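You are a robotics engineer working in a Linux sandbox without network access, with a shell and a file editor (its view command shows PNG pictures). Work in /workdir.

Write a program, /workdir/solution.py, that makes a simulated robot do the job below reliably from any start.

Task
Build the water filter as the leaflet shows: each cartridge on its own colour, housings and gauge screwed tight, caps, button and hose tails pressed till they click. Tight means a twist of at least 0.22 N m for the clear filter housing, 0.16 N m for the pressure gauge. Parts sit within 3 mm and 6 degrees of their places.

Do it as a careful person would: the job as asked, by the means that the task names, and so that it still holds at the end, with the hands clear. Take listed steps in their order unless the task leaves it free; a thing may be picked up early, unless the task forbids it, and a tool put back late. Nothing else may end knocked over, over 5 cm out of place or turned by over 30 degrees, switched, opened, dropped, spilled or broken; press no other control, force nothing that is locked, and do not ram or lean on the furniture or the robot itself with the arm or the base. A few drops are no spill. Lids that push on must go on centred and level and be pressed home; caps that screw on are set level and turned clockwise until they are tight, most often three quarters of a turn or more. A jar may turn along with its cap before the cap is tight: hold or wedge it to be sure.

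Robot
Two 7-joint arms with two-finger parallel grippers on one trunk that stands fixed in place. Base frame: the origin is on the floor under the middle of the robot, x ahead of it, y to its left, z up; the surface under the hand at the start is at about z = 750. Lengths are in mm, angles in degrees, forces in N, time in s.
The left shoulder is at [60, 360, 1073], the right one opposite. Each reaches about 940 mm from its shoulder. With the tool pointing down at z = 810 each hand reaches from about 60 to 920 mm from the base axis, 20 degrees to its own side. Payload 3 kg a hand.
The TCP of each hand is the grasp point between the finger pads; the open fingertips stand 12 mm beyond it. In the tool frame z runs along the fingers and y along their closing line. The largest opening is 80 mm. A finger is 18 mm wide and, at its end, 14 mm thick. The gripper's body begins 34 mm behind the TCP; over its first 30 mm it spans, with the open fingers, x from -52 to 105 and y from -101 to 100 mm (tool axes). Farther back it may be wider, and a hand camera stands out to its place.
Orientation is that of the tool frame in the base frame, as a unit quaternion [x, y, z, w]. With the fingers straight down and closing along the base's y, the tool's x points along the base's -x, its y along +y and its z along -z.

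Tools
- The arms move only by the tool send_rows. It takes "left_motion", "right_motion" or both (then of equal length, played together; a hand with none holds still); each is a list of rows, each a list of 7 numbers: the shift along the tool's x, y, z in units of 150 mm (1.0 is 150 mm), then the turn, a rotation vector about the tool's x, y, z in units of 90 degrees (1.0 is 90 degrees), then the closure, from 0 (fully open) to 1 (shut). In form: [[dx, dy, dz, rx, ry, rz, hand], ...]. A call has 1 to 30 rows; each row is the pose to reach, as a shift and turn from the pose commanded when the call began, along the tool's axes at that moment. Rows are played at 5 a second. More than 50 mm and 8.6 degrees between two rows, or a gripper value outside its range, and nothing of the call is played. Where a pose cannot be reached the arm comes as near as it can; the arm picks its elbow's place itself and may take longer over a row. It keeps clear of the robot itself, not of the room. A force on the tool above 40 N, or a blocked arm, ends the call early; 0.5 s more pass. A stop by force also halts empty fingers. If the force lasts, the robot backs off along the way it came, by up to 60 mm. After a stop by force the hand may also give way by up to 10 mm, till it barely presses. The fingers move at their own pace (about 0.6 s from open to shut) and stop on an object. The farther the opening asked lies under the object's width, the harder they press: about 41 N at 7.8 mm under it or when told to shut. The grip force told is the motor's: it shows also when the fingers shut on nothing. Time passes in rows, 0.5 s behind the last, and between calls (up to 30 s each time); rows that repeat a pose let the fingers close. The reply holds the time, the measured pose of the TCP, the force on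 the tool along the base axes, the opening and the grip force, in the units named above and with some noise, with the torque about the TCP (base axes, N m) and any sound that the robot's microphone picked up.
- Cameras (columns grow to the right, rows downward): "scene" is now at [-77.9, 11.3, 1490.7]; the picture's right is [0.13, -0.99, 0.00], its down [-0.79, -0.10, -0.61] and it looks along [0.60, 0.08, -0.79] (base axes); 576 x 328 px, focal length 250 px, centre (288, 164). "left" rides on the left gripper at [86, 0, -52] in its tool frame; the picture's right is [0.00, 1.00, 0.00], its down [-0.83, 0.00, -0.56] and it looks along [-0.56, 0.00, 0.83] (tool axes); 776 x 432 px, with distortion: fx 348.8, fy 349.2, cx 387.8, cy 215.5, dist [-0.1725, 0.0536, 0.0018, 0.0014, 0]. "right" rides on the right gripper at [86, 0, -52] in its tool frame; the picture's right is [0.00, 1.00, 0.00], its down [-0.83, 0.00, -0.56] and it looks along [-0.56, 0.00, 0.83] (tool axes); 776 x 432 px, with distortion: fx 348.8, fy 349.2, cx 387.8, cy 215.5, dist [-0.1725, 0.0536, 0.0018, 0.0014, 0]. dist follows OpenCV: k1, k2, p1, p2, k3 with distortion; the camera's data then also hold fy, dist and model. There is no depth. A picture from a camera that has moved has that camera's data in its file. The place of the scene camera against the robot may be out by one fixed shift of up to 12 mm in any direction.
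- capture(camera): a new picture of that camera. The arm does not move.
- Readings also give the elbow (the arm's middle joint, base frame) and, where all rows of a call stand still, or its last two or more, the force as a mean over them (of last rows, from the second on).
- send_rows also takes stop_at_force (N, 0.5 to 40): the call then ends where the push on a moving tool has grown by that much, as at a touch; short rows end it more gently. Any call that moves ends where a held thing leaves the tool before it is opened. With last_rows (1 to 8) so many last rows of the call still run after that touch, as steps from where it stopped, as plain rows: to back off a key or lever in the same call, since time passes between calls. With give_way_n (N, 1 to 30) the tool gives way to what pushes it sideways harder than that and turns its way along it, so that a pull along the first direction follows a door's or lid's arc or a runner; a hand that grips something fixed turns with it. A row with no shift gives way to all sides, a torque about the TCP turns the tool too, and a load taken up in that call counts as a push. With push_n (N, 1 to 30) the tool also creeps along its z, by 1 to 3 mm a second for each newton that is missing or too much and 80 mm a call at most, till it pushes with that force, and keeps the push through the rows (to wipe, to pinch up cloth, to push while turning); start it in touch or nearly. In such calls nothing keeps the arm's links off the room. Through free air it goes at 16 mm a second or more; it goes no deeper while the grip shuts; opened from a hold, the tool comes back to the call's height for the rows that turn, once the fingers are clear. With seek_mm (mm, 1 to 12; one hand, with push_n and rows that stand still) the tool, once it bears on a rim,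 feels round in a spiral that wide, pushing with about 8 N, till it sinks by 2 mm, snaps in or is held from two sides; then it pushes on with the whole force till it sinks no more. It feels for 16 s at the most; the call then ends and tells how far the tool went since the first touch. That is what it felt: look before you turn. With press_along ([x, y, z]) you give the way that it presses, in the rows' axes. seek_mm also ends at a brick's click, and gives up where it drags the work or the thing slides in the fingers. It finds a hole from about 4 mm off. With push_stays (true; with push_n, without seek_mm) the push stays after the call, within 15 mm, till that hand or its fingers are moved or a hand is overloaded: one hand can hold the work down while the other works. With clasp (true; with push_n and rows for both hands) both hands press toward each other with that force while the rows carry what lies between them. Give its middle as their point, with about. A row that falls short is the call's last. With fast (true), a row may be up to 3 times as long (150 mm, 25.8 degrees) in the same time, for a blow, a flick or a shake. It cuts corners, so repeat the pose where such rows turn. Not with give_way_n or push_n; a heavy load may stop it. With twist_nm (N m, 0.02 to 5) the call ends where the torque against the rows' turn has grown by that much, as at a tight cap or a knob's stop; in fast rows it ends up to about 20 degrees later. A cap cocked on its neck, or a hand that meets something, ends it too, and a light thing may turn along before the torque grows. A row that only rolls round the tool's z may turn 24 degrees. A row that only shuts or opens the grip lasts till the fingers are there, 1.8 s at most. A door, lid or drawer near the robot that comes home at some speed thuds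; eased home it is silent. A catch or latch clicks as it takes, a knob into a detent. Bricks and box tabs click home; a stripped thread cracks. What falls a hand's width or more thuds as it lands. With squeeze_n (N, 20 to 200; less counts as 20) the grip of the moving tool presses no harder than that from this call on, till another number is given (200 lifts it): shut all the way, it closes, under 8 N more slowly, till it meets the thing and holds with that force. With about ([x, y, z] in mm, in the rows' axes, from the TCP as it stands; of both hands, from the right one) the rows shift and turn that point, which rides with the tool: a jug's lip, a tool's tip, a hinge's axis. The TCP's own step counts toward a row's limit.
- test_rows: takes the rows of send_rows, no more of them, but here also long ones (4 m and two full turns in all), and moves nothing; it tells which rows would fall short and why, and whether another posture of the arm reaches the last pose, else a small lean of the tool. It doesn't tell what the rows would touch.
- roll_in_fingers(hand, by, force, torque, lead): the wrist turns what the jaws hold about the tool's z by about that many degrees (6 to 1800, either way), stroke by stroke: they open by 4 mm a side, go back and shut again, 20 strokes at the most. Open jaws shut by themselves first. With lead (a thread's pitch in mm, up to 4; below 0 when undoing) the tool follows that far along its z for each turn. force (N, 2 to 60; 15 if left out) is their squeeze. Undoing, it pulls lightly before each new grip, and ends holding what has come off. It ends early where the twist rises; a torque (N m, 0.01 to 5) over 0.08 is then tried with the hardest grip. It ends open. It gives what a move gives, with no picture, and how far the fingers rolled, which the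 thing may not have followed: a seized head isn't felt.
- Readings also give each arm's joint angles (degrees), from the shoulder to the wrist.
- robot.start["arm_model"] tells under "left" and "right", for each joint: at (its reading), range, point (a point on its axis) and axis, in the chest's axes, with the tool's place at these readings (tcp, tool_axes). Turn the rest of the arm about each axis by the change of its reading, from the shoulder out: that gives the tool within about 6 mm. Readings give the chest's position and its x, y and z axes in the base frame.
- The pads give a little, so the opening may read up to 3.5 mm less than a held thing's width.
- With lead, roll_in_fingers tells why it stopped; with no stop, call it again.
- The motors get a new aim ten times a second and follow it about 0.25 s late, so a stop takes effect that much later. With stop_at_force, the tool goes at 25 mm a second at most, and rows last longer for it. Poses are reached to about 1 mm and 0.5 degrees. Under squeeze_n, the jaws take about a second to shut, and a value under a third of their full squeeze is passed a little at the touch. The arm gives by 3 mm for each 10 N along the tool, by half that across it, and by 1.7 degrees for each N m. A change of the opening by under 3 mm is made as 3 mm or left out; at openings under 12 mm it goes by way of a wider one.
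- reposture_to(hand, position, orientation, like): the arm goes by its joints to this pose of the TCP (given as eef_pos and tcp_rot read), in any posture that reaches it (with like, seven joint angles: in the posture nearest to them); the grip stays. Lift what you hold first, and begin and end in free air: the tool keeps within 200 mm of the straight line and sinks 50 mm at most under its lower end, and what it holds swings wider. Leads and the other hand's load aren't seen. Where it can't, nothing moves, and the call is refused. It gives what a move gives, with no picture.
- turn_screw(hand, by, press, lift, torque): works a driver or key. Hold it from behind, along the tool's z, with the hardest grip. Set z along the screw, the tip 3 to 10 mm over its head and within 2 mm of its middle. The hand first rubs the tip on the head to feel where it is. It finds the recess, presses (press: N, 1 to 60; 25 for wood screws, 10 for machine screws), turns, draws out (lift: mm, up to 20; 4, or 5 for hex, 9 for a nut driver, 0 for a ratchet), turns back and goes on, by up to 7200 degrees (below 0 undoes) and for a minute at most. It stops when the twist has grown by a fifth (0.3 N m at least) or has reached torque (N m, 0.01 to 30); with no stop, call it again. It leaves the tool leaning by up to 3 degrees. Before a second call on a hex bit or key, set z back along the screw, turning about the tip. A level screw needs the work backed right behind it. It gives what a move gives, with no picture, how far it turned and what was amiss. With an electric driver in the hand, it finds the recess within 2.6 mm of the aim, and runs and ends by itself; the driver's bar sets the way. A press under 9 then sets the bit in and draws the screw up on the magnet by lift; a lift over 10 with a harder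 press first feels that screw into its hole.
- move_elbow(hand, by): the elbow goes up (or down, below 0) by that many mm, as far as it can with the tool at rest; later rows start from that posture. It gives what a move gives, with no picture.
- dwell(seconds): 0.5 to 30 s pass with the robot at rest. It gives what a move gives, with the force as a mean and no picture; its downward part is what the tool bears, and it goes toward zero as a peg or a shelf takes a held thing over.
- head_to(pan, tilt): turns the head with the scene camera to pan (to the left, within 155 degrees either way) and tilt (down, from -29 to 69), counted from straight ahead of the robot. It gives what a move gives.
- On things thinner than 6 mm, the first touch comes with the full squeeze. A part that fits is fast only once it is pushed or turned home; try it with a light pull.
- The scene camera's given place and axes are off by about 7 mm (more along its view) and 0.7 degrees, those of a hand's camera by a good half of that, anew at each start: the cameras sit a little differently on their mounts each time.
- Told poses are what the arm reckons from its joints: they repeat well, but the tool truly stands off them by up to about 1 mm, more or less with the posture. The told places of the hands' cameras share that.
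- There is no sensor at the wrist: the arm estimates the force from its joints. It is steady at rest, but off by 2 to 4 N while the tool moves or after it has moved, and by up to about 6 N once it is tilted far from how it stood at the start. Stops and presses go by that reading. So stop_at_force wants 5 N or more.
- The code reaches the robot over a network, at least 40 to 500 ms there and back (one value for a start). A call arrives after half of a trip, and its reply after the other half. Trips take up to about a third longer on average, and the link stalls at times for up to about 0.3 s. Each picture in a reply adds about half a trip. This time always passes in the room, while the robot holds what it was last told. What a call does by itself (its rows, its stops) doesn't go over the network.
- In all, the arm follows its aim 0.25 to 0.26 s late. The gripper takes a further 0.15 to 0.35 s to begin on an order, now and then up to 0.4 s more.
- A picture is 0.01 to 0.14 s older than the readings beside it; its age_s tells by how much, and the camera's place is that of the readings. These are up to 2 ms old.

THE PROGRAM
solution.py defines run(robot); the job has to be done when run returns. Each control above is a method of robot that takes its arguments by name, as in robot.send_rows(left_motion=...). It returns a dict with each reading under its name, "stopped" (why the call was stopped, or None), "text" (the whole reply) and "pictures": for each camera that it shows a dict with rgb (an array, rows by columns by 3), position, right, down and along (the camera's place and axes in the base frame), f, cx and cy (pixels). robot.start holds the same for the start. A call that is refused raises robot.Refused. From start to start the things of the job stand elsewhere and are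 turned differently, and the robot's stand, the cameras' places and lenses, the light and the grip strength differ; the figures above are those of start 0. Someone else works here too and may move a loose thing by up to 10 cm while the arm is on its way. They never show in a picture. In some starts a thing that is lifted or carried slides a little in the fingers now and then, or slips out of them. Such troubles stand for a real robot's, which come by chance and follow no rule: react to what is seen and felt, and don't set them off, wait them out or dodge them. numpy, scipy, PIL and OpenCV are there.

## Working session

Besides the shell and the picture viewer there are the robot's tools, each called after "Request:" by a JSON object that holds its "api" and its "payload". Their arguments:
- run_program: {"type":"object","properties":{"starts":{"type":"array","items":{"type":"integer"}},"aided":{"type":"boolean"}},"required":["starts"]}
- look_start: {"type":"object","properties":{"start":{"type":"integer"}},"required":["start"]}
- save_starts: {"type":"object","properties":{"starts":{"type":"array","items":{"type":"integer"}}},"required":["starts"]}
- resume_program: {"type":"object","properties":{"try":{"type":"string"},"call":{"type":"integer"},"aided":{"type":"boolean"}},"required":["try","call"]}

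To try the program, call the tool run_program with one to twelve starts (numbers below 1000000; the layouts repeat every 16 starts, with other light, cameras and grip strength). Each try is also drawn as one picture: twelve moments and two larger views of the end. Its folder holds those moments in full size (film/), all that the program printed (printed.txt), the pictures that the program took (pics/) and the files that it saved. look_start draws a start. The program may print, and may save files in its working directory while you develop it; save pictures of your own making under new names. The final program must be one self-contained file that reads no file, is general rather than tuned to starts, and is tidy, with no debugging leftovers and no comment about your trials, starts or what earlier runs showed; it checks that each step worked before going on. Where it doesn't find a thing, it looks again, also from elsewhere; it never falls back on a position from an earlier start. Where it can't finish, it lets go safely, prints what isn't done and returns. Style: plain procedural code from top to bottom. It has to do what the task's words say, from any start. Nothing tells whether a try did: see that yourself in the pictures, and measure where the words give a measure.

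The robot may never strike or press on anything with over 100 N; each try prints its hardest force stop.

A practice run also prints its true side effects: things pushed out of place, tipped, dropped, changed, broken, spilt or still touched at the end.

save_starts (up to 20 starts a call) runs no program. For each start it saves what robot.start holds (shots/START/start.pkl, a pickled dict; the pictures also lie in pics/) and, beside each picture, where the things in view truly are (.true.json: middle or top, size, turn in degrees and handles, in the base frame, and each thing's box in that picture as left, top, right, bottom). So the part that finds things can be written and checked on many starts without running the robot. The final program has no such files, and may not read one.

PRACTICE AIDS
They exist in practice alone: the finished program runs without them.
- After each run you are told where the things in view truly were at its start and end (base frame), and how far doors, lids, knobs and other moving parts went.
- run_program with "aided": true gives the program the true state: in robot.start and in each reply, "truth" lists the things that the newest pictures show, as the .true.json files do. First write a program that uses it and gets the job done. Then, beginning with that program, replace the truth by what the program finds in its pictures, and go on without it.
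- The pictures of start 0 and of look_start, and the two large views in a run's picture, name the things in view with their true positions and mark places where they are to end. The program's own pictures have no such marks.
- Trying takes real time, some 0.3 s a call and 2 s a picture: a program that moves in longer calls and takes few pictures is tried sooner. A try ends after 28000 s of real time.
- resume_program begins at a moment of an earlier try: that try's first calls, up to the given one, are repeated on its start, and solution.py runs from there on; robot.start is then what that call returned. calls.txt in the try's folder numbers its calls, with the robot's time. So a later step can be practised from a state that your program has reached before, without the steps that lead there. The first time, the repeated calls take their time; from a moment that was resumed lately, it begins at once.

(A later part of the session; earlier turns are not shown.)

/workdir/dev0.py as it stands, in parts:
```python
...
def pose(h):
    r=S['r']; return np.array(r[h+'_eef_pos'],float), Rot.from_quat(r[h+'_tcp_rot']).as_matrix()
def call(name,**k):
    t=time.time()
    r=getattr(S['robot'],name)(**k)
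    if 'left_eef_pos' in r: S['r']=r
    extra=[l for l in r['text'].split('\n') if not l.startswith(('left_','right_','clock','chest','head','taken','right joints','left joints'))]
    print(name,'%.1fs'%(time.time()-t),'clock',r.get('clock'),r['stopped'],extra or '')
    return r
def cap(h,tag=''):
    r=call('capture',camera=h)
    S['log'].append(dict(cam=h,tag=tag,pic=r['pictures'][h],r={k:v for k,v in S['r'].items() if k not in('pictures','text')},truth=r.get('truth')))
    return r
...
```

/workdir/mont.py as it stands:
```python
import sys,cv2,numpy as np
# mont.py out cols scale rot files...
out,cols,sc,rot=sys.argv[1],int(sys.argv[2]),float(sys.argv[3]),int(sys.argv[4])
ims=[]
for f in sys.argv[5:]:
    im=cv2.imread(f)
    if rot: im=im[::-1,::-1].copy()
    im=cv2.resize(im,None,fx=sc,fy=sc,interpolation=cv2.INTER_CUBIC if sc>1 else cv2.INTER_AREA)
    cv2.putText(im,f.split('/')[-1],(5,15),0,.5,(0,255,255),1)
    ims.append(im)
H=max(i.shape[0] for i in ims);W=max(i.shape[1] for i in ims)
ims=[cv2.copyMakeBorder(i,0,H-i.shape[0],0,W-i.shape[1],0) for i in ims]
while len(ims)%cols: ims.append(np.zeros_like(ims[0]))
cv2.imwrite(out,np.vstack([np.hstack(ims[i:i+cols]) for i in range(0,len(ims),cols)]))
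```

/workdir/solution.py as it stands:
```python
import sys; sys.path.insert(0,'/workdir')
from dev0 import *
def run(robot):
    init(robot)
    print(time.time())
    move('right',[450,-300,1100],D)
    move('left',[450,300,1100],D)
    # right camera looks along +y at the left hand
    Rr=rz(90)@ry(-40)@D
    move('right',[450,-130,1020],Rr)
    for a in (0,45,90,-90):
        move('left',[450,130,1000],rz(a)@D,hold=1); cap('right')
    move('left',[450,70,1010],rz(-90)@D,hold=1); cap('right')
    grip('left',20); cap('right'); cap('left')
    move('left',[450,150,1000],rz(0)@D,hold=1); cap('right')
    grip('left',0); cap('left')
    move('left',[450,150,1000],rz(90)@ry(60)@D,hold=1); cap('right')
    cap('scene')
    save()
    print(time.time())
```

View /workdir/v/a.png

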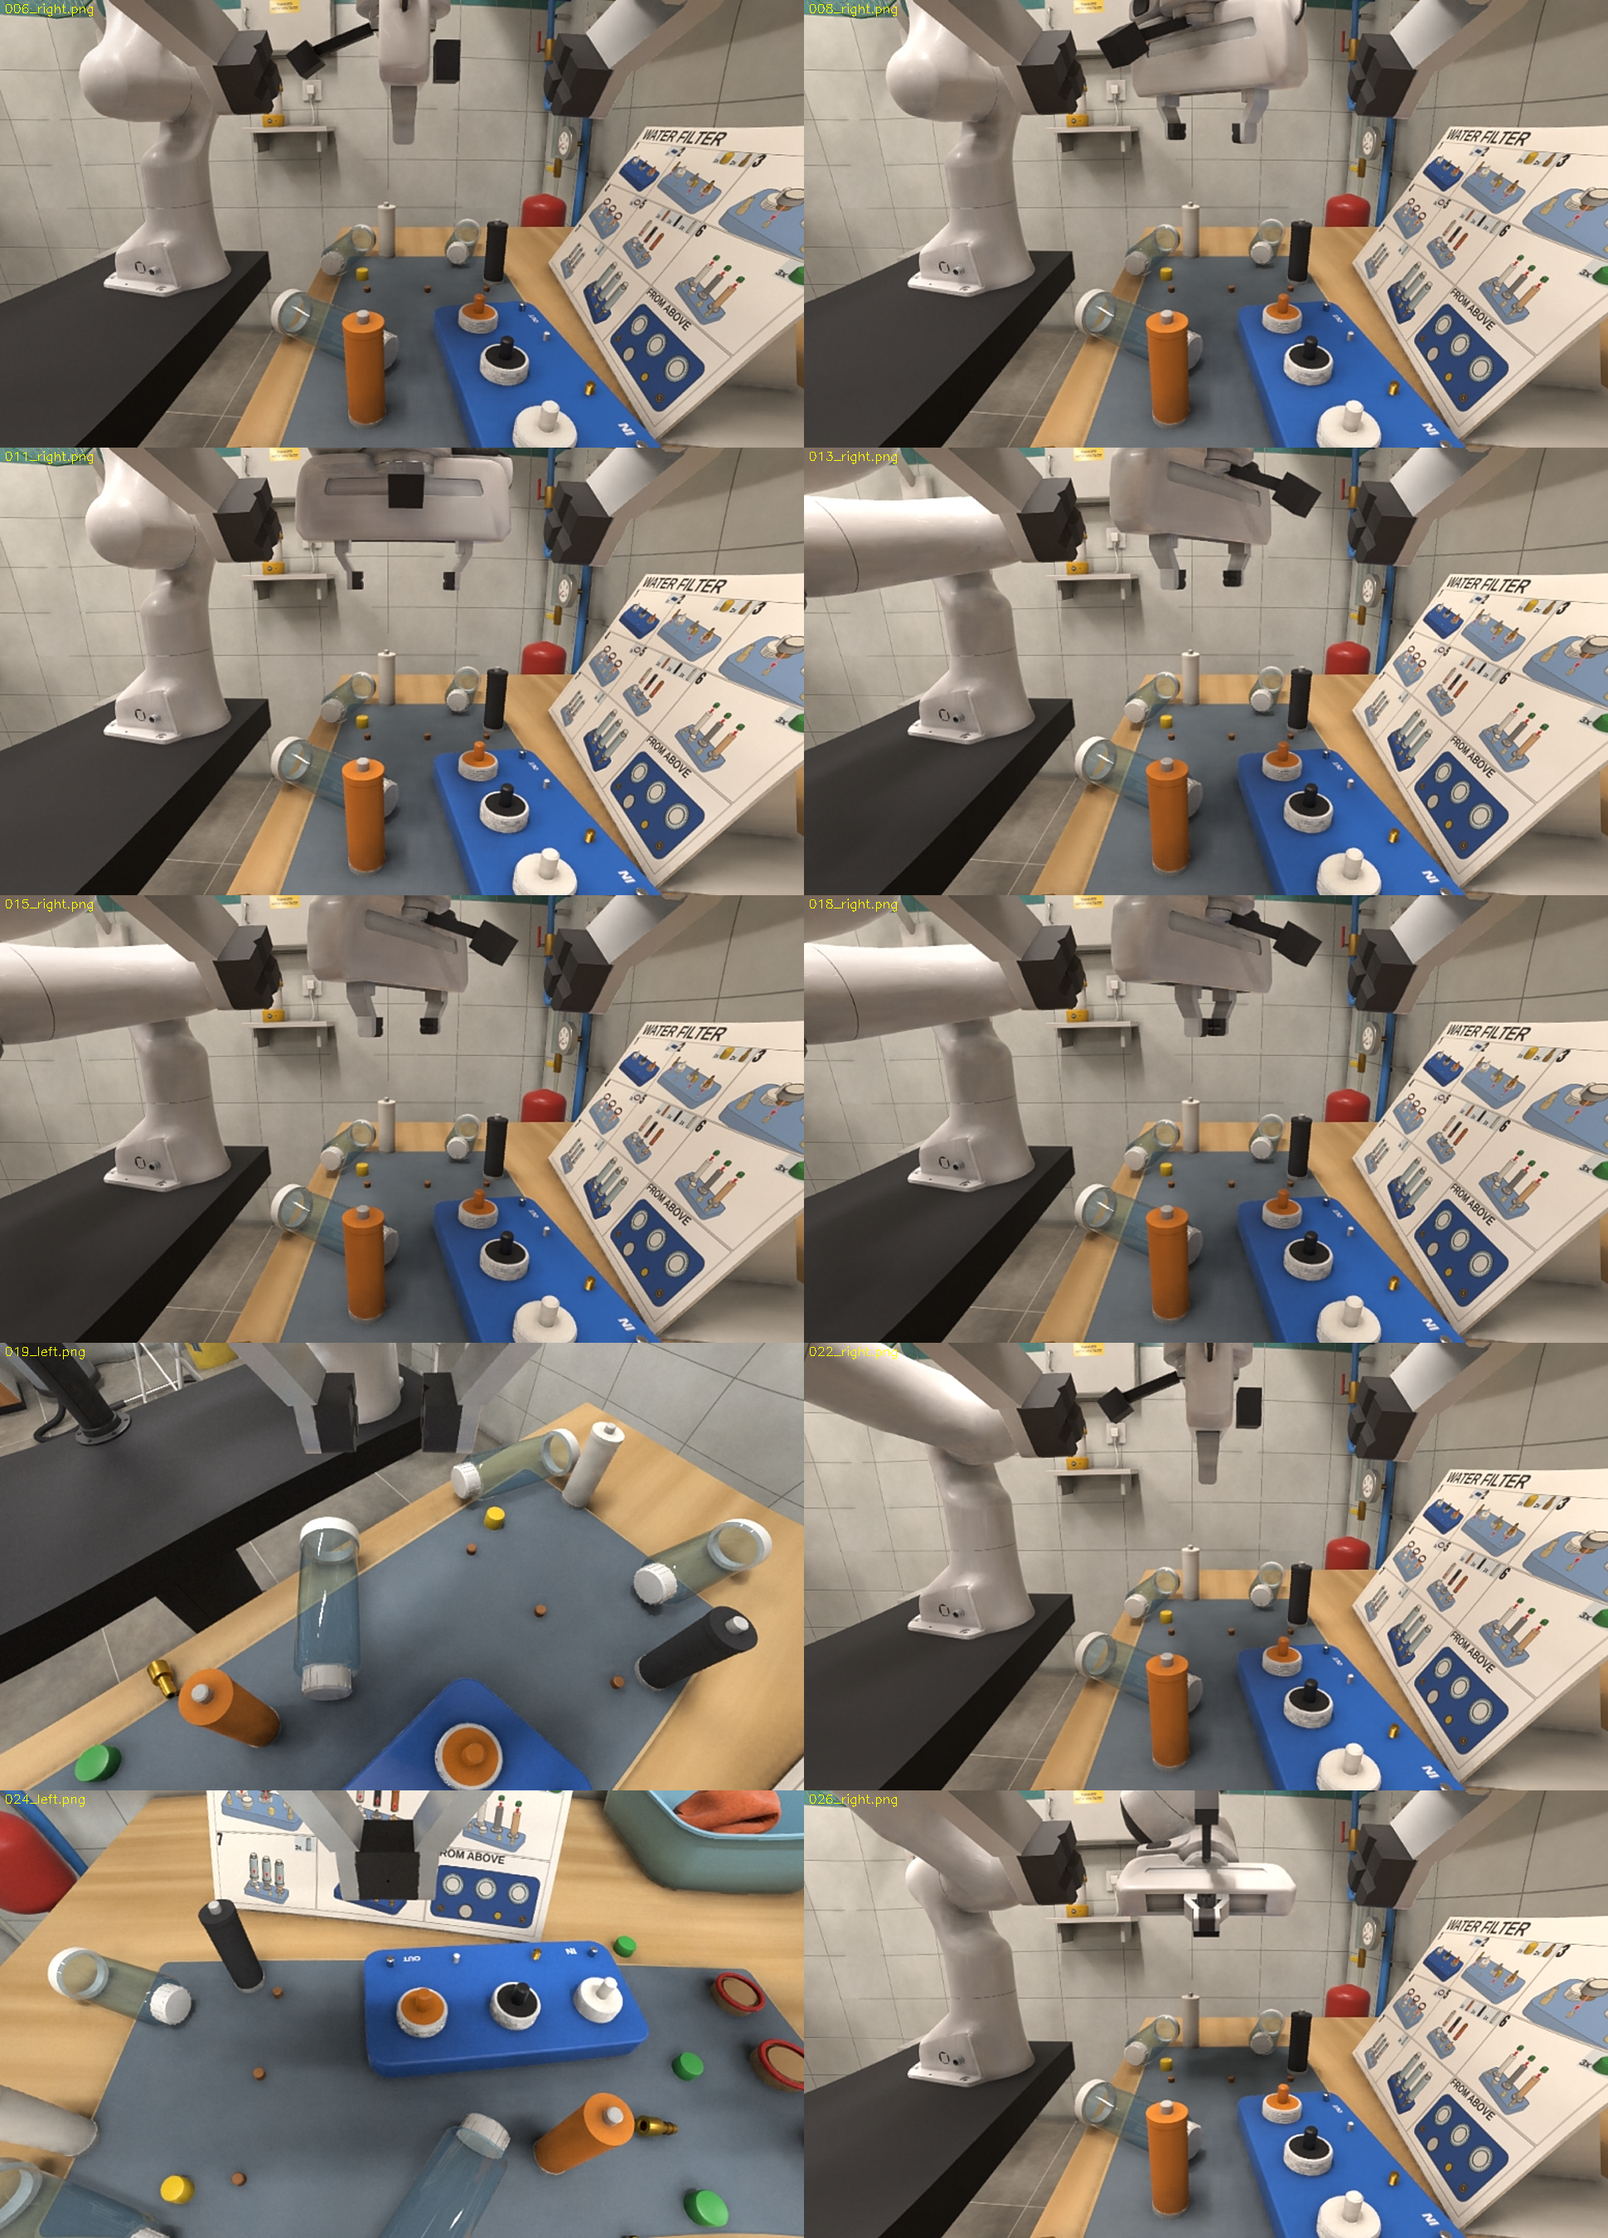

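```bash
cd /workdir; cat > t2.py <<'E'
import pickle,cv2,numpy as np
from scipy.spatial.transform import Rotation as Rot
L=pickle.load(open('runs/004_start16/log.pkl','rb'))
def proj(pic,P):
    R=np.array([pic['right'],pic['down'],pic['along']]);K=np.array([[pic['f'],0,pic['cx']],[0,pic.get('fy',pic['f']),pic['cy']],[0,0,1]])
    return cv2.projectPoints((P-pic['position'])@R.T,np.zeros(3),np.zeros(3),K,np.array(pic.get('dist',np.zeros(5))))[0][:,0]
def ortho(e,h,ax,lim,s=4):
    r=e['r'];p=np.array(r[h+'_eef_pos']);R=Rot.from_quat(r[h+'_tcp_rot']).as_matrix()
    u=np.arange(lim[0],lim[1],1/s);v=np.arange(lim[2],lim[3],1/s)
    U,V=np.meshgrid(u,v);P=np.zeros(U.shape+(3,));P[...,ax]=U;P[...,2]=V
    m=proj(e['pic'],P.reshape(-1,3)@R.T+p).reshape(U.shape+(2,)).astype('f')
    im=cv2.remap(e['pic']['rgb'][...,::-1].copy(),m,None,cv2.INTER_CUBIC)
    for a in range(-120,130,20):
        x=int((a-lim[0])*s);cv2.line(im,(x,0),(x,2000),(0,255,0) if a else (0,0,255),1);cv2.putText(im,str(a),(x+2,12),0,.4,(255,0,0))
        y=int((a-lim[2])*s);cv2.line(im,(0,y),(2000,y),(0,255,0) if a else (0,0,255),1);cv2.putText(im,str(a),(2,y-2),0,.4,(255,0,0))
    return im
a=ortho(L[0],'left',0,(-80,120,-120,30));b=ortho(L[2],'left',1,(-120,120,-120,30))
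im=L[0]['pic']['rgb'][::-1,::-1,::-1]
g=lambda x:(255*(x/255.)**.5).astype('u1')
c=np.hstack([cv2.resize(g(im[10:130,180:300]),None,fx=4.8,fy=4.8,interpolation=2),cv2.resize(g(L[6]['pic']['rgb'][::-1,::-1,::-1][10:130,265:512]),None,fx=4.8,fy=4.8,interpolation=2)])
t=np.hstack([a,b]);cv2.imwrite('v/a.png',np.vstack([t,c[:,:t.shape[1]]]))
# camera in tool for all starts
for s in range(16):
    st=pickle.load(open(f'shots/{s}/start.pkl','rb'))
    o=[]
    for h in('left','right'):
        pic=st['pictures'][h];p=np.array(st[h+'_eef_pos']);R=Rot.from_quat(st[h+'_tcp_rot']).as_matrix()
        o.append((np.round(R.T@(pic['position']-p),1),np.round(R.T@pic['along'],3),pic['f'],pic['cx'],pic['cy'],pic['dist'][0],pic['rgb'].shape[:2]))
    print(s,*o[0],'|',*o[1][:3],st['pictures']['scene']['f'],st['chest position'])
E
python3 t2.py
```

```text
0 [ 86.    0.5 -52.2] [-0.563  0.     0.827] 348.8 387.8 215.5 -0.1725 (432, 776) | [ 86.6   0.1 -52.1] [-0.563  0.001  0.827] 348.8 250.2 [0.1, 0.2, 1073.2]
1 [ 85.8   0.5 -52.4] [-0.563 -0.002  0.826] 348.8 387.8 215.5 -0.1725 (432, 776) | [ 86.6   0.2 -51.8] [-0.564 -0.     0.826] 348.8 248.9 [-0.2, 0.0, 1072.8]
2 [ 86.5  -0.4 -52.5] [-0.562 -0.002  0.827] 348.8 387.8 215.5 -0.1725 (432, 776) | [ 86.1   0.2 -52. ] [-0.562 -0.002  0.827] 348.8 217.3 [-0.2, 0.1, 1073.0]
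3 [ 85.8   0.2 -52.4] [-0.563  0.     0.826] 348.8 387.8 215.5 -0.1725 (432, 776) | [ 86.6   0.2 -52.2] [-0.563 -0.     0.826] 348.8 246.8 [-0.2, -0.0, 1073.2]
4 [ 84.7  -0.5 -49.1] [-0.562  0.001  0.827] 348.8 387.8 215.5 -0.1725 (432, 776) | [ 86.   -0.2 -52.2] [-0.561  0.001  0.828] 348.8 218.2 [-0.1, 0.1, 1073.0]
5 [ 86.3   0.6 -52.3] [-0.562 -0.001  0.827] 348.8 387.8 215.5 -0.1725 (432, 776) | [ 86.1   0.1 -51.9] [-0.562 -0.     0.827] 348.8 235.3 [-0.0, 0.1, 1073.0]
6 [ 86.9   0.  -52.6] [-0.561  0.002  0.828] 348.8 387.8 215.5 -0.1725 (432, 776) | [ 86.5  -0.  -52.1] [-0.562  0.     0.827] 348.8 202.6 [-0.0, 0.1, 1073.0]
7 [ 86.8   0.4 -52.5] [-0.563  0.001  0.826] 348.8 387.8 215.5 -0.1725 (432, 776) | [ 86.5  -0.1 -51.9] [-0.563 -0.     0.827] 348.8 253.6 [0.1, -0.0, 1073.0]
8 [ 87.5  -0.6 -51.7] [-0.563  0.001  0.826] 348.8 387.8 215.5 -0.1725 (432, 776) | [ 86.2   0.  -51.9] [-0.562 -0.     0.827] 348.8 200.1 [0.0, 0.0, 1073.0]
9 [ 86.   -0.5 -52.7] [-0.562  0.002  0.827] 348.8 387.8 215.5 -0.1725 (432, 776) | [ 86.2   0.1 -51.8] [-0.562  0.001  0.827] 348.8 199.3 [0.1, 0.0, 1073.1]
10 [ 87.1  -0.5 -51.7] [-0.562 -0.001  0.827] 348.8 387.8 215.5 -0.1725 (432, 776) | [ 86.5   0.4 -52.1] [-0.562  0.     0.827] 348.8 221.4 [-0.1, 0.0, 1073.0]
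11 [ 86.4   0.1 -52.5] [-0.562  0.001  0.827] 348.8 387.8 215.5 -0.1725 (432, 776) | [ 86.5  -0.2 -52. ] [-0.564  0.001  0.826] 348.8 259.9 [0.1, -0.2, 1072.9]
12 [ 86.9  -0.5 -52.7] [-0.563 -0.001  0.826] 348.8 387.8 215.5 -0.1725 (432, 776) | [ 86.2   0.2 -51.7] [-0.564  0.     0.826] 348.8 205.4 [0.0, -0.0, 1072.9]
13 [ 87.   -0.3 -52.1] [-0.562  0.001  0.827] 348.8 387.8 215.5 -0.1725 (432, 776) | [ 86.4   0.  -51.8] [-0.562  0.     0.827] 348.8 234.9 [0.2, 0.2, 1073.0]
14 [ 86.7   0.5 -52.4] [-0.562  0.001  0.827] 348.8 387.8 215.5 -0.1725 (432, 776) | [ 86.4   0.2 -51.9] [-0.562  0.001  0.827] 348.8 196.7 [-0.0, -0.0, 1072.9]
15 [ 86.4   0.6 -52.4] [-0.561 -0.001  0.828] 348.8 387.8 215.5 -0.1725 (432, 776) | [ 86.5  -0.2 -51.9] [-0.562 -0.     0.828] 348.8 264.1 [-0.0, -0.1, 1072.9]
```

View /workdir/v/a.png

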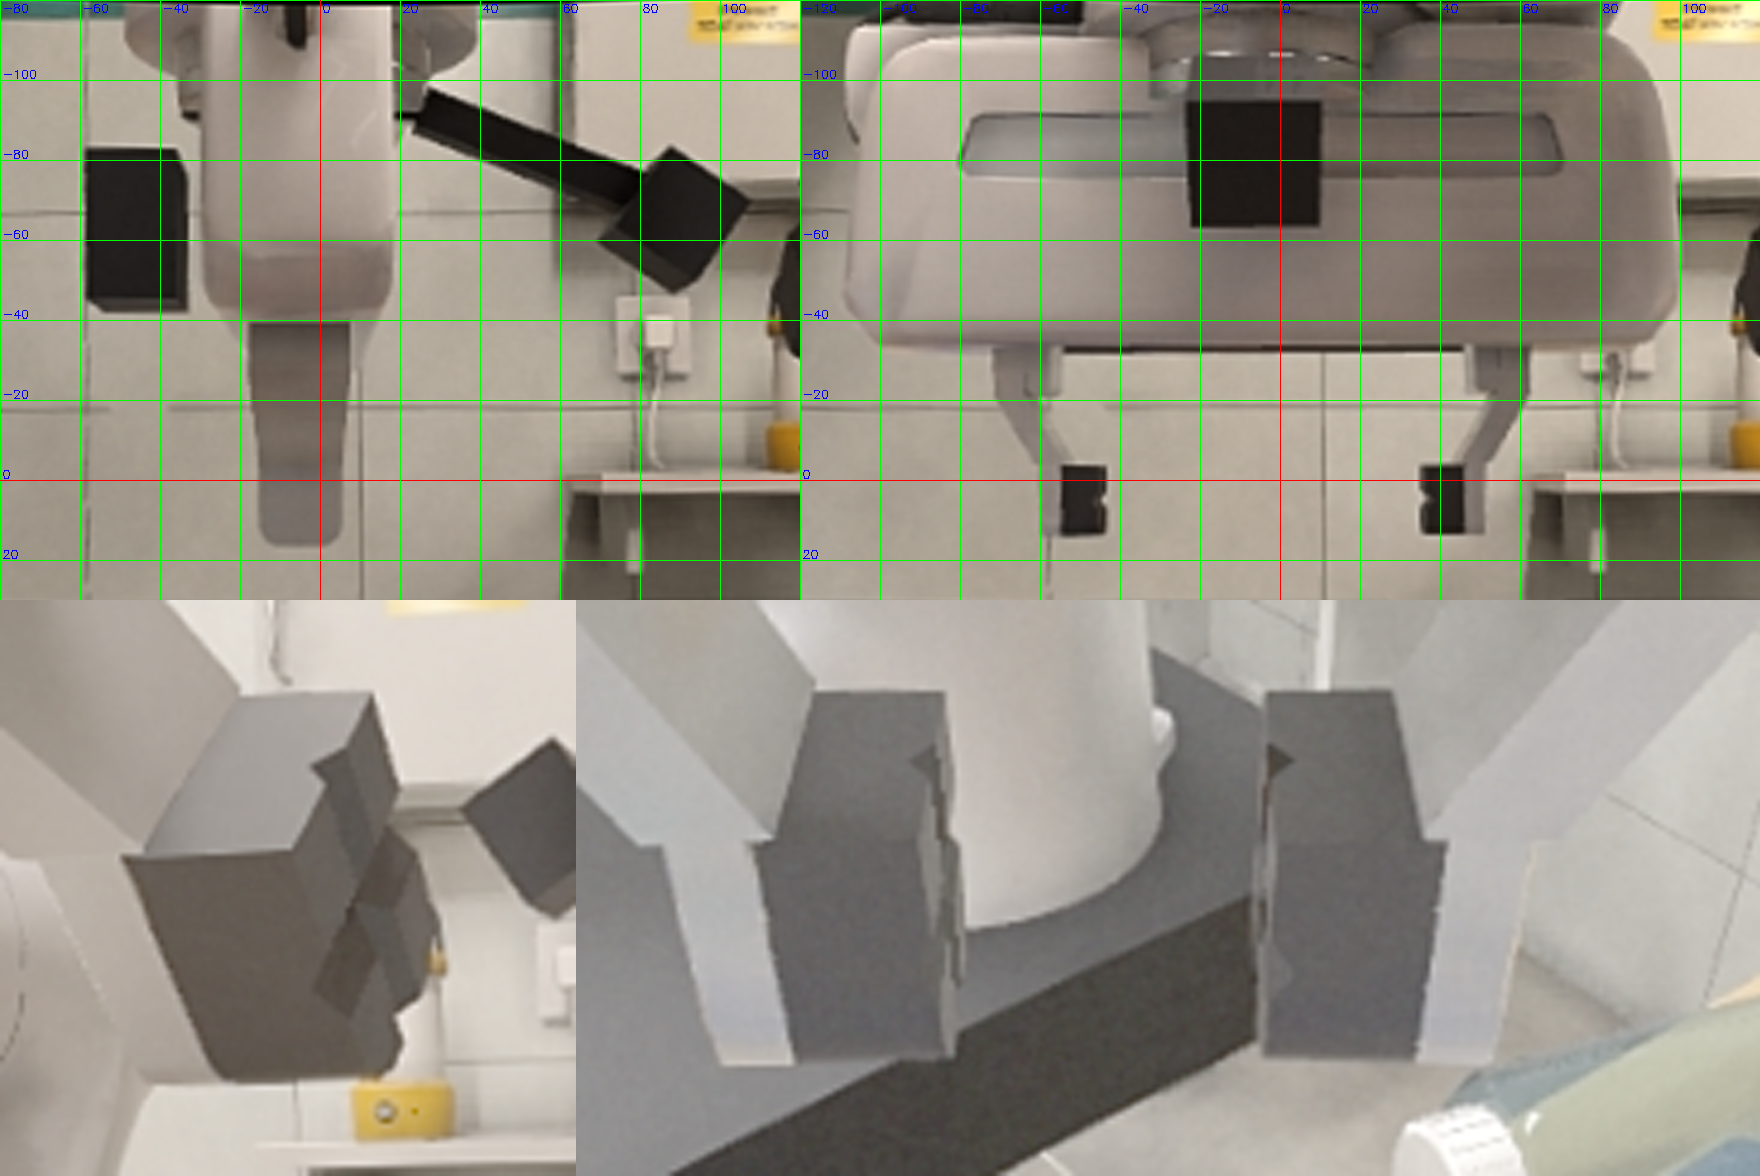

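```bash
cd /workdir
mkdir -p src; cat > src/a_head.py <<'E'
import cv2
import numpy as np
from scipy.optimize import least_squares
from scipy.spatial.transform import Rotation

HANDS = ("left", "right")
OTHER = {"left": "right", "right": "left"}
SIDE = {"left": 1.0, "right": -1.0}
UP = np.array([0.0, 0.0, 1.0])
DOWN = np.diag([-1.0, 1.0, -1.0])           # fingers down, camera towards the robot

S = {}                                      # the robot, its last readings and all that is known of the bench


class Trouble(Exception):
    """A step did not go as planned."""


# ---------------------------------------------------------------- geometry

def unit(v):
    v = np.asarray(v, float)
    return v / np.maximum(np.linalg.norm(v, axis=-1, keepdims=True), 1e-9)


def turn(axis, degrees):
    return Rotation.from_rotvec(unit(axis) * np.radians(degrees)).as_matrix()


def rotvec(matrix):
    return Rotation.from_matrix(matrix).as_rotvec(degrees=True)


def from_rotvec(degrees):
    return Rotation.from_rotvec(np.array(degrees, float), degrees=True).as_matrix()


def angle_between(a, b):
    return float(np.degrees(np.arccos(np.clip(unit(a) @ unit(b), -1, 1))))


def heading(degrees):
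    a = np.radians(degrees)
    return np.stack([np.cos(a), np.sin(a), np.zeros_like(a)], -1)


def frame(z, x):
    """The axes with this z, and with x as near to the given one as can be."""
    z = unit(z)
    y = unit(np.cross(z, x))
    return np.stack([np.cross(y, z), y, z], -1)


def tool_down(yaw, lean=0.0):
    """The tool pointing down, turned by yaw; lean tips the camera's view towards straight down."""
    return turn(UP, yaw) @ turn([0, 1, 0], lean) @ DOWN


def swing(a, b):
    """The shortest turn that takes direction a to direction b."""
    axis = np.cross(a, b)
    return turn(axis, angle_between(a, b)) if np.linalg.norm(axis) > 1e-7 else np.eye(3)

E
cat > src/b_kin.py <<'E'

# ---------------------------------------------------------------- arm kinematics

def forward(hand, q):
    """For joint angles (n, 7): the TCPs, the tool axes, and a point on each joint and its axis."""
    model = S["arms"][hand]
    q = np.radians(np.atleast_2d(q) - model["at"])
    rot, shift = np.tile(np.eye(3), (len(q), 1, 1)), np.tile(S["chest"], (len(q), 1))
    points, axes = [], []
    for j in range(7):
        point, axis = model["point"][j], unit(model["axis"][j])
        points.append(rot @ point + shift)
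        axes.append(rot @ axis)
        k = np.cross(np.eye(3), axis)
        rot = rot @ (np.eye(3) + np.sin(q[:, j, None, None]) * k + (1 - np.cos(q[:, j, None, None])) * (k @ k))
        shift = points[-1] - rot @ point
    return rot @ model["tcp"] + shift, rot @ model["tool_axes"].T, np.stack(points, 1), np.stack(axes, 1)


def inverse(hand, p, rot, q, relax=True, rounds=45):
    """Joint angles for the poses (n), starting at q, and how far each posture keeps from the joints' ends."""
    low, high = S["arms"][hand]["range"].T
    p, rot = np.reshape(p, (-1, 3)), np.reshape(rot, (-1, 3, 3))
    q = np.array(np.broadcast_to(q, (len(p), 7)), float)
    for step in range(rounds + 1):
        tcp, tool, points, axes = forward(hand, q)
        miss = np.hstack([(p - tcp) / 300, Rotation.from_matrix(rot @ tool.transpose(0, 2, 1)).as_rotvec()])
        if step == rounds:
            break
        jac = np.concatenate([np.cross(axes, tcp[:, None] - points) / 300, axes], 2)
        solver = jac @ np.linalg.inv(jac.transpose(0, 2, 1) @ jac + 4e-4 * np.eye(6))
        drift = np.zeros_like(q)
        if relax and step < rounds - 6:
            drift = 0.25 * (np.exp((low - q) / 18) - np.exp((q - high) / 18))
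            drift[:, 2] -= 0.12 * np.radians(q[:, 2])
        miss = miss - np.einsum("nji,nj->ni", jac, drift)
        change = np.degrees(drift + np.einsum("nji,ni->nj", solver, miss))
        change /= np.maximum(1, np.abs(change).max(1, keepdims=True) / 15)
        q = np.clip(q + change, low + 1, high - 1)
    room = np.minimum(q - low, high - q)
    room[:, 3] = np.minimum(room[:, 3], q[:, 3] - 32)
    return q, np.where(np.linalg.norm(miss, axis=1) < 0.004, room.min(1), -1.0)


def postures(hand, p, rot):
    """The easiest elbow-up posture for each pose, and its room from the joints' ends (below 0: out of reach)."""
    p, rot = np.reshape(p, (-1, 3)), np.reshape(rot, (-1, 3, 3))
    low, high = S["arms"][hand]["range"][6]
    bearing = np.degrees(np.arctan2(p[:, 1] - 360 * SIDE[hand], p[:, 0] - 60))
    seed = np.tile([0.0, 5, 0, 120, 0, 60, 0], (len(p), 1))
    seed[:, 0] = -SIDE[hand] * bearing
    _, tool, _, _ = forward(hand, seed)
    rest = Rotation.from_matrix(tool.transpose(0, 2, 1) @ rot).as_quat()
    roll = SIDE[hand] * -np.degrees(2 * np.arctan2(rest[:, 2], rest[:, 3]))
    seed[:, 6] = np.clip((roll - (low + high) / 2 + 180) % 360 - 180 + (low + high) / 2, low + 5, high - 5)
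    return inverse(hand, p, rot, seed)

E
cat > t3.py <<'E'
import pickle,time
exec(open('src/a_head.py').read()+open('src/b_kin.py').read())
st=pickle.load(open('shots/0/start.pkl','rb'))
S['arms']={h:{k:np.array(v) for k,v in st['arm_model'][h].items()} for h in HANDS};S['chest']=np.array(st['chest position'])
L=pickle.load(open('runs/004_start16/log.pkl','rb'))
for e in L[::2]:
    for h in HANDS:
        p,R,_,_=forward(h,e['r'][h+'_joint angles'])
        R1=Rotation.from_quat(e['r'][h+'_tcp_rot']).as_matrix();pic=e['pic']
        print(h,np.round(p[0]-e['r'][h+'_eef_pos'],1),np.round(rotvec(R[0]@R1.T),2), np.round(R1.T@(pic['position']-e['r'][h+'_eef_pos']),1) if h==e['cam'] else '')
for h in HANDS:
  for P in ([350,100*SIDE[h],780],[560,-150*SIDE[h],800],[745,115*SIDE[h],800],[745,-115*SIDE[h],800],[330,614*SIDE[h],780]):
    t=time.time();y=np.arange(-180,180,30)
    q,m=postures(h,np.tile(P,(len(y),1)),np.array([tool_down(a) for a in y]))
    print(h,P,np.round(m).astype(int),'%.2f'%(time.time()-t),np.round(q[6]))
E
python3 t3.py
```

```text
left [-0.   0.6 -0.3] [0.03 0.08 0.03] 
right [-0.4  0.2 -0.6] [-0.01  0.08  0.06] [ 86.4   0.1 -52.1]
left [0.4 0.1 0.2] [ 0.04  0.03 -0.07] 
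right [-0.7  0.6 -0.3] [-0.03  0.12  0.07] [ 86.4   0.1 -52.3]
left [ 0.2 -0.1  0.2] [-0.03  0.   -0.11] 
right [-0.6  0.6 -0.4] [-0.03  0.12  0.07] [ 86.6  -0.1 -52.2]
left [-0.1  0.2  0.5] [ 0.    0.01 -0.11] [ 85.7   0.4 -52.6]
right [-0.7  0.6 -0.3] [-0.03  0.12  0.07] 
left [-0.1 -0.2  0.4] [ 0.05 -0.08 -0.01] [ 87.2   0.1 -52.5]
right [-0.7  0.6 -0.3] [-0.03  0.12  0.07] 
left [-0.2  0.5  0.2] [-0.06  0.05  0.05] 
right [-0.7  0.7 -0.3] [-0.03  0.12  0.07] 
left [350, 100.0, 780] [18 18 18 18 18 18 18 18 19 21 19 18] 0.13 [ 43.  16.  -1. 156.   2.   8.  41.]
left [560, -150.0, 800] [50 50 50 50 50 50 50 46 22  5 23 47] 0.12 [46. 49. -1. 85.  1. 46. 45.]
left [745, 115.0, 800] [47 47 47 47 47 47 47 47 42 19  6 26] 0.13 [20. 52. -0. 80.  0. 48. 20.]
left [745, -115.0, 800] [-1 -1 -1 -1 -1 -1 -1 -1 -1 -1 -1 -1] 0.14 [35. 84. -0. 20.  0. 76. 35.]
left [330, 614.0, 780] [18 16 15 15 15 15 15 15 15 15 15 16] 0.14 [-43.  14.  -0. 159.   0.   6. -43.]
right [350, -100.0, 780] [18 18 19 21 19 18 18 18 18 18 18 18] 0.13 [ 43.  16.  -1. 156.   2.   8.  41.]
right [560, 150.0, 800] [50 47 23  5 22 46 50 50 50 50 50 50] 0.12 [46. 49. -1. 85.  1. 46. 45.]
right [745, -115.0, 800] [47 26  6 19 42 47 47 47 47 47 47 47] 0.13 [20. 52. -0. 80.  0. 48. 20.]
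right [745, 115.0, 800] [-1 -1 -1 -1 -1 -1 -1 -1 -1 -1 -1 -1] 0.13 [35. 84.  0. 20. -0. 76. 35.]
right [330, -614.0, 780] [18 16 15 15 15 15 15 15 15 15 15 16] 0.15 [-43.  14.  -0. 159.   0.   6. -43.]
```

```bash
cd /workdir; cat > src/c_move.py <<'E'

# ---------------------------------------------------------------- moving

def call(name, **arguments):
    try:
        reply = getattr(S["robot"], name)(**arguments)
    except S["robot"].Refused as refusal:
        raise Trouble(f"{name} was refused: {refusal}")
    if "left_eef_pos" in reply:
        S["reading"] = reply
    trace_call(name, arguments, reply)  #DEV
    return reply


def reading(hand, what):
    return np.array(S["reading"][f"{hand}_{what}"], float)


def tool_pose(hand):
    return reading(hand, "eef_pos"), Rotation.from_quat(reading(hand, "tcp_rot")).as_matrix()


def aimed_pose(hand):
    """The pose that rows count from: the last one asked for if the arm got there, else where it stands."""
    p, rot = tool_pose(hand)
    aim = S["aim"].get(hand)
    if aim is not None and np.linalg.norm(aim[0] - p) < 2.5 and np.linalg.norm(rotvec(aim[1] @ rot.T)) < 1.2:
        return aim
    return p, rot


def send(hand, poses, **options):
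    """Play these poses (base frame) as rows."""
    p0, rot0 = aimed_pose(hand)
    closure = float(np.clip(1 - S["gap"][hand] / 80, 0, 1))
    rows = [[*map(float, rot0.T @ (p - p0) / 150), *map(float, rotvec(rot0.T @ rot) / 90), closure] for p, rot in poses]
    reply = call("send_rows", **{hand + "_motion": rows}, **options)
    S["aim"][hand] = None if reply["stopped"] or "push_n" in options else poses[-1]
    return reply


def line(start, end, step=40.0):
    """Poses along the straight way from start to end."""
    (p0, rot0), (p1, rot1) = start, end
    w = rotvec(rot1 @ rot0.T)
    n = int(max(np.linalg.norm(p1 - p0) / step, np.linalg.norm(w) / 8)) + 1
    return [(p0 + (p1 - p0) * i / n, from_rotvec(w * i / n) @ rot0) for i in range(1, n + 1)]


def move(hand, p, rot=None, step=40.0, settle=0, **options):
    """Go straight to a pose."""
    start = aimed_pose(hand)
    poses = line(start, (np.array(p, float), start[1] if rot is None else rot), step)
    poses += poses[-1:] * settle
    for i in range(0, len(poses), 30):
        reply = send(hand, poses[i:i + 30], **options)
        if reply["stopped"]:
            break
    return reply


def grip(hand, gap, squeeze=200):
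    S["gap"][hand] = gap
    send(hand, [aimed_pose(hand)], squeeze_n=squeeze)
    return float(reading(hand, "opening"))


def go_joints(hand, p, rot, q):
    reply = call("reposture_to", hand=hand, position=[float(v) for v in p],
                 orientation=[float(v) for v in Rotation.from_matrix(rot).as_quat()], like=[float(v) for v in q])
    S["aim"][hand] = None if reply["stopped"] else (np.array(p, float), rot)
    return reply


def begin(robot):
    start = robot.start
    S.update(robot=robot, reading=start, aim={}, gap={hand: 80.0 for hand in HANDS},
             chest=np.array(start["chest position"], float),
             arms={hand: {k: np.array(v) for k, v in start["arm_model"][hand].items()} for hand in HANDS})

E
cat > src/dev.py <<'E'

# ---- development helpers (not in the final file)
import time, pickle, os
DEV = dict(n=0, log=None, pics=[], t0=time.time())
def say(*a):
    if DEV["log"] is None: DEV["log"] = open("log.txt", "w")
    print(*[np.round(x, 2).tolist() if isinstance(x, np.ndarray) else round(x, 2) if isinstance(x, float) else x for x in a], file=DEV["log"], flush=True)
def trace_call(name, arguments, r):
    DEV["n"] += 1
    if name == "capture":
        h = arguments["camera"]
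        DEV["pics"].append(dict(n=DEV["n"], cam=h, pic=r["pictures"][h], truth=r.get("truth"), gap=S["gap"].get(h), r={k: v for k, v in S["reading"].items() if k not in ("pictures", "text", "truth", "arm_model")}))
        say(f"#{DEV['n']} capture {h}"); return
    extra = [l for l in r["text"].split("\n") if not l.startswith(("left_", "right_", "clock", "chest", "head", "right joints", "left joints"))]
    hs = [h for h in HANDS if arguments.get("hand") == h or h + "_motion" in arguments]
    opt = {k: v for k, v in arguments.items() if k not in ("left_motion", "right_motion", "hand", "position", "orientation", "like")}
    s = f"#{DEV['n']} {name[:6]} t={r.get('clock')} rt={time.time()-DEV['t0']:.0f} {opt or ''}"
    for h in hs:
        if h + "_eef_pos" in r: s += f" {h[0].upper()} {r[h+'_eef_pos']} F{r[h+'_force']} o{r[h+'_opening']}/{r[h+'_grasp_force']} q7={r[h+'_joint angles'][6]}"
    say(s, "STOP " + r["stopped"] if r["stopped"] else "", *extra)
def save_pics():
    pickle.dump(dict(pics=DEV["pics"], start={k: v for k, v in S["robot"].start.items() if k != "text"}), open("pics.pkl", "wb"))
E
cat > mk.sh <<'E'
#!/bin/bash
# mk.sh exp.py : solution.py = sources + dev helpers + experiment
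cd /workdir; cat src/[a-y]_*.py src/dev.py > sol.py; cat sol.py $1 > solution.py; python3 -m py_compile solution.py
E
chmod +x mk.sh; cat > e1.py <<'E'
CAM=np.array([86.4,0,-52.1]); AL=np.array([-.5622,0,.827])
def goto(h,p,R):
    q,m=postures(h,p,R)
    if m[0]<2: say('unreach',h,p,m[0]); return False
    try: go_joints(h,p,R,q[0])
    except Trouble as e: say(e); return False
    say('  q',q[0].round(),reading(h,'joint angles'),'err',tool_pose(h)[0]-p, rotvec(tool_pose(h)[1]@R.T))
    return True
def look(h,t,yaw,lean,d):
    R=tool_down(yaw,lean); p=np.array(t)-R@(CAM+AL*d)
    if goto(h,p,R): call('capture',camera=h)
def run(robot):
    begin(robot)
    T=robot.start['truth']
    b=np.array([t for t in T if 'base' in t['name']][0]['centre']); rg=np.array([t['centre'] for t in T if 'ring' in t['name']]); m=rg.mean(0)+[0,310,0]; m[2]=757
    goto('right',[350,-450,1150],DOWN)
    for h in HANDS:
        s=SIDE[h]
        look(h,m+[0,s*300,0],0,20,400)
        look(h,m+[0,s*250,0],-90*s,20,380)
        look(h,m+[0,s*100,0],-50*s,0,400)
        look(h,m+[-40,s*200,0],90*s,10,380)
        look(h,b,0,30,300)
        look(h,b,-90*s,10,300)
        if h=='left':
            for i in range(3):
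                call('dwell',seconds=0.5)
            p,R=aimed_pose(h)
            for i in range(4):
                e=p-tool_pose(h)[0]; say('err',e); a=aimed_pose(h); move(h,a[0]+e,settle=1)
            call('dwell',seconds=0.5)
        goto(h,[350,450*s,1150],DOWN)
    call('capture',camera='scene')
    save_pics()
E
./mk.sh e1.py
```

```text
(no output)
```

Request:
{"api": "run_program", "payload": {"starts": [32,33], "aided": true}}

```text
start 32: the program ran to its end; ended at 67 s after 36 calls; force stops 0; side effects: none; picture: runs/005_start32/film.png
truly, at the start (base frame, mm): blue filter base middle [564.0, 43.0, 790.0], turned 95.0 degrees; red sealing ring middle [398.0, -250.0, 772.0], turned -90.0 degrees; white sediment cartridge middle [423.0, 427.0, 810.0], turned 132.0 degrees; red sealing ring middle [490.0, -250.0, 772.0], turned -90.0 degrees; black carbon cartridge middle [601.0, 307.0, 810.0], turned -173.0 degrees; red sealing ring middle [582.0, -250.0, 772.0], turned -90.0 degrees; orange resin cartridge middle [418.0, 19.0, 810.0], turned 58.0 degrees; brass hose tail middle [434.0, -84.0, 766.0], turned -46.0 degrees; brass hose tail middle [333.0, -34.0, 761.0], turned -178.0 degrees; yellow air vent button middle [386.0, 319.0, 766.0], turned 132.0 degrees; pressure gauge middle [337.0, -332.0, 766.0], turned 172.0 degrees; green end cap middle [493.0, -142.0, 764.0], turned -58.0 degrees; green end cap middle [367.0, -102.0, 764.0], turned 37.0 degrees; green end cap middle [663.0, -138.0, 757.0], turned 153.0 degrees; clear filter housing middle [354.0, 384.0, 784.0], turned -15.0 degrees; clear filter housing middle [374.0, 119.0, 784.0], turned -124.0 degrees
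truly, at the end (base frame, mm): blue filter base middle [564.0, 43.0, 790.0], turned 95.0 degrees; red sealing ring middle [398.0, -250.0, 772.0], turned -90.0 degrees; white sediment cartridge middle [423.0, 427.0, 810.0], turned 132.0 degrees; red sealing ring middle [490.0, -250.0, 772.0], turned -90.0 degrees; black carbon cartridge middle [601.0, 307.0, 810.0], turned -173.0 degrees; red sealing ring middle [582.0, -250.0, 772.0], turned -90.0 degrees; orange resin cartridge middle [418.0, 19.0, 810.0], turned 58.0 degrees; brass hose tail middle [434.0, -84.0, 766.0], turned -46.0 degrees; brass hose tail middle [333.0, -34.0, 761.0], turned -178.0 degrees; yellow air vent button middle [386.0, 319.0, 766.0], turned 132.0 degrees; pressure gauge middle [337.0, -332.0, 766.0], turned 172.0 degrees; green end cap middle [493.0, -142.0, 764.0], turned -58.0 degrees; green end cap middle [367.0, -102.0, 764.0], turned 37.0 degrees; green end cap middle [663.0, -138.0, 757.0], turned 153.0 degrees; clear filter housing middle [354.0, 384.0, 784.0], turned -15.0 degrees; clear filter housing middle [374.0, 119.0, 784.0], turned -124.0 degrees

start 33: the program ran to its end; ended at 60 s after 32 calls; force stops 0; side effects: none; picture: runs/005_start33/film.png
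truly, at the start (base frame, mm): blue filter base middle [698.0, 3.0, 789.0], turned 87.0 degrees; red sealing ring middle [486.0, -343.0, 772.0], turned -91.0 degrees; white sediment cartridge middle [571.0, 193.0, 810.0], turned -9.0 degrees; red sealing ring middle [578.0, -345.0, 772.0], turned -91.0 degrees; black carbon cartridge middle [701.0, 192.0, 810.0], turned 42.0 degrees; red sealing ring middle [670.0, -347.0, 772.0], turned -91.0 degrees; orange resin cartridge middle [449.0, 211.0, 810.0], turned 144.0 degrees; brass hose tail middle [580.0, 72.0, 766.0], turned 59.0 degrees; brass hose tail middle [503.0, 10.0, 766.0], turned 149.0 degrees; yellow air vent button middle [519.0, -194.0, 766.0], turned -16.0 degrees; pressure gauge middle [506.0, -74.0, 772.0], turned 164.0 degrees; green end cap middle [436.0, 78.0, 763.0], turned 64.0 degrees; green end cap middle [587.0, -209.0, 764.0], turned 21.0 degrees; green end cap middle [692.0, -191.0, 764.0], turned -113.0 degrees; clear filter housing middle [469.0, 345.0, 783.0], turned -10.0 degrees; clear filter housing middle [583.0, 326.0, 784.0], turned 104.0 degrees
truly, at the end (base frame, mm): blue filter base middle [698.0, 3.0, 789.0], turned 87.0 degrees; red sealing ring middle [486.0, -343.0, 772.0], turned -91.0 degrees; white sediment cartridge middle [571.0, 193.0, 810.0], turned -9.0 degrees; red sealing ring middle [578.0, -345.0, 772.0], turned -91.0 degrees; black carbon cartridge middle [701.0, 192.0, 810.0], turned 42.0 degrees; red sealing ring middle [670.0, -347.0, 772.0], turned -91.0 degrees; orange resin cartridge middle [449.0, 211.0, 810.0], turned 144.0 degrees; brass hose tail middle [580.0, 72.0, 766.0], turned 59.0 degrees; brass hose tail middle [503.0, 10.0, 766.0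], turned 149.0 degrees; yellow air vent button middle [519.0, -194.0, 766.0], turned -16.0 degrees; pressure gauge middle [506.0, -74.0, 772.0], turned 164.0 degrees; green end cap middle [436.0, 78.0, 763.0], turned 64.0 degrees; green end cap middle [587.0, -209.0, 764.0], turned 21.0 degrees; green end cap middle [692.0, -191.0, 764.0], turned -113.0 degrees; clear filter housing middle [469.0, 345.0, 783.0], turned -10.0 degrees; clear filter housing middle [583.0, 326.0, 784.0], turned 104.0 degrees
```

```bash
cd /workdir; d=$(ls -d runs/*start32); cut -c1-250 $d/log.txt | head -42;  python3 mont.py v/a.png 3 .8 1 $(ls $d/pics/0*[lr]*t.png | tail -12)
```

```text
#1 repost t=2.9 rt=2  R [349.7, -450.1, 1150.0] F[0.8, 0.1, 0.3] o80.0/0.0 q7=-16.8 
  q [-17.0, -47.0, 0.0, 148.0, 0.0, 79.0, -17.0] [-16.4, -47.6, -0.7, 148.3, -0.5, 79.2, -16.8] err [-0.3, -0.1, 0.0] [0.0, -0.11, 0.0]
#2 repost t=4.7 rt=4  L [455.0, 360.0, 1066.1] F[2.4, -2.1, 0.4] o80.0/0.0 q7=-0.4 
  q [-0.0, -14.0, 0.0, 132.0, 0.0, 82.0, -0.0] [-0.7, -13.7, 0.5, 131.9, 0.2, 81.8, -0.4] err [-0.19, 0.0, -0.16] [-0.13, 0.04, -0.09]
#3 capture left
#4 repost t=8.3 rt=7  L [490.4, 339.9, 1047.4] F[-1.5, 0.7, 1.9] o80.0/0.0 q7=-68.4 
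  q [10.0, -17.0, 0.0, 141.0, -23.0, 61.0, -68.0] [9.2, -16.5, 0.7, 140.6, -22.5, 61.4, -68.4] err [0.4, 0.0, 0.53] [0.2, 0.0, -0.0]
#5 capture left
#6 repost t=11.2 rt=11  L [400.2, 266.1, 1035.4] F[0.9, 0.6, 1.3] o80.0/0.0 q7=-34.9 
  q [15.0, -33.0, 0.0, 156.0, 0.0, 57.0, -35.0] [14.9, -32.8, 0.5, 156.0, 0.3, 56.7, -34.9] err [-0.79, 0.02, -0.3] [-0.05, -0.1, -0.16]
#7 capture left
#8 repost t=16.4 rt=17  L [450.3, 180.3, 1038.0] F[2.0, -0.1, 1.5] o80.0/0.1 q7=99.5 
  q [9.0, -20.0, 13.0, 146.0, 18.0, 52.0, 100.0] [7.2, -20.4, 14.3, 145.8, 18.4, 51.9, 99.5] err [0.3, 0.08, 0.73] [-0.06, -0.01, -0.08]
#9 capture left
#10 repost t=20.4 rt=22  L [590.7, 43.0, 1000.9] F[0.0, -0.1, 2.7] o80.0/0.0 q7=24.6 
  q [26.0, 34.0, -0.0, 79.0, 13.0, 95.0, 24.0] [25.8, 33.7, 0.9, 78.7, 12.4, 94.7, 24.6] err [-0.06, 0.0, 0.03] [-0.03, -0.09, -0.11]
#11 capture left
#12 repost t=24.3 rt=26  L [564.0, 90.3, 997.7] F[2.4, -0.8, 1.6] o80.0/0.2 q7=-53.5 
  q [30.0, 11.0, 0.0, 114.0, -10.0, 60.0, -54.0] [28.9, 11.1, 1.7, 114.6, -10.6, 59.8, -53.5] err [0.0, 0.32, 0.39] [0.22, -0.17, 0.07]
#13 capture left
#14 dwell t=26.4 rt=29 {'seconds': 0.5} 
#15 dwell t=27.9 rt=30 {'seconds': 0.5} 
#16 dwell t=29.4 rt=31 {'seconds': 0.5} 
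err [0.0, -0.32, -0.49]
#17 send_r t=30.7 rt=32  L [564.0, 89.9, 996.4] F[2.2, -0.5, 1.9] o80.0/0.0 q7=-53.4 
err [0.0, 0.08, 0.91]
#18 send_r t=32.1 rt=32  L [564.1, 89.1, 997.6] F[2.2, -0.2, 1.1] o80.0/0.1 q7=-53.4 
err [-0.1, 0.88, -0.29]
#19 send_r t=33.5 rt=33  L [563.9, 90.7, 997.4] F[1.9, -0.6, 1.5] o80.0/0.1 q7=-53.5 
err [0.1, -0.72, -0.09]
#20 send_r t=34.9 rt=34  L [564.0, 89.5, 997.5] F[1.7, -0.1, 1.2] o80.0/0.0 q7=-53.4 
#21 dwell t=36.4 rt=35 {'seconds': 0.5} 
#22 repost t=39.3 rt=37  L [349.9, 450.3, 1150.7] F[0.6, 0.4, 1.3] o80.0/0.1 q7=-16.8 
  q [-17.0, -47.0, -0.0, 148.0, 0.0, 79.0, -17.0] [-16.3, -47.6, -0.9, 148.3, -0.3, 79.1, -16.8] err [-0.1, 0.3, 0.7] [-0.23, -0.34, 0.11]
#23 repost t=41.7 rt=39  R [455.2, -239.8, 1065.7] F[-1.0, -1.3, 0.2] o80.0/0.0 q7=12.7 
  q [15.0, -11.0, 0.0, 129.0, 5.0, 81.0, 13.0] [13.4, -10.7, 1.1, 128.9, 5.1, 81.6, 12.7] err [0.01, 0.2, -0.56] [-0.07, 0.39, 0.25]
#24 capture right
#25 repost t=45.5 rt=43  R [490.0, -219.7, 1046.7] F[-1.5, -1.0, 0.5] o80.0/0.1 q7=-56.4 
  q [25.0, -10.0, 0.0, 133.0, -20.0, 67.0, -56.0] [21.0, -10.1, 3.6, 133.3, -19.3, 66.5, -56.4] err [0.0, 0.2, -0.17] [-0.11, -0.2, 0.28]
#26 capture right
#27 repost t=48.5 rt=46  R [401.0, -146.1, 1035.2] F[0.9, 0.6, -0.1] o80.0/0.0 q7=-17.9 
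  q [32.0, -23.0, 0.0, 148.0, 0.0, 55.0, -18.0] [32.0, -22.9, 0.1, 148.1, -0.1, 54.7, -17.9] err [0.01, -0.02, -0.5] [-0.1, -0.05, 0.05]
```

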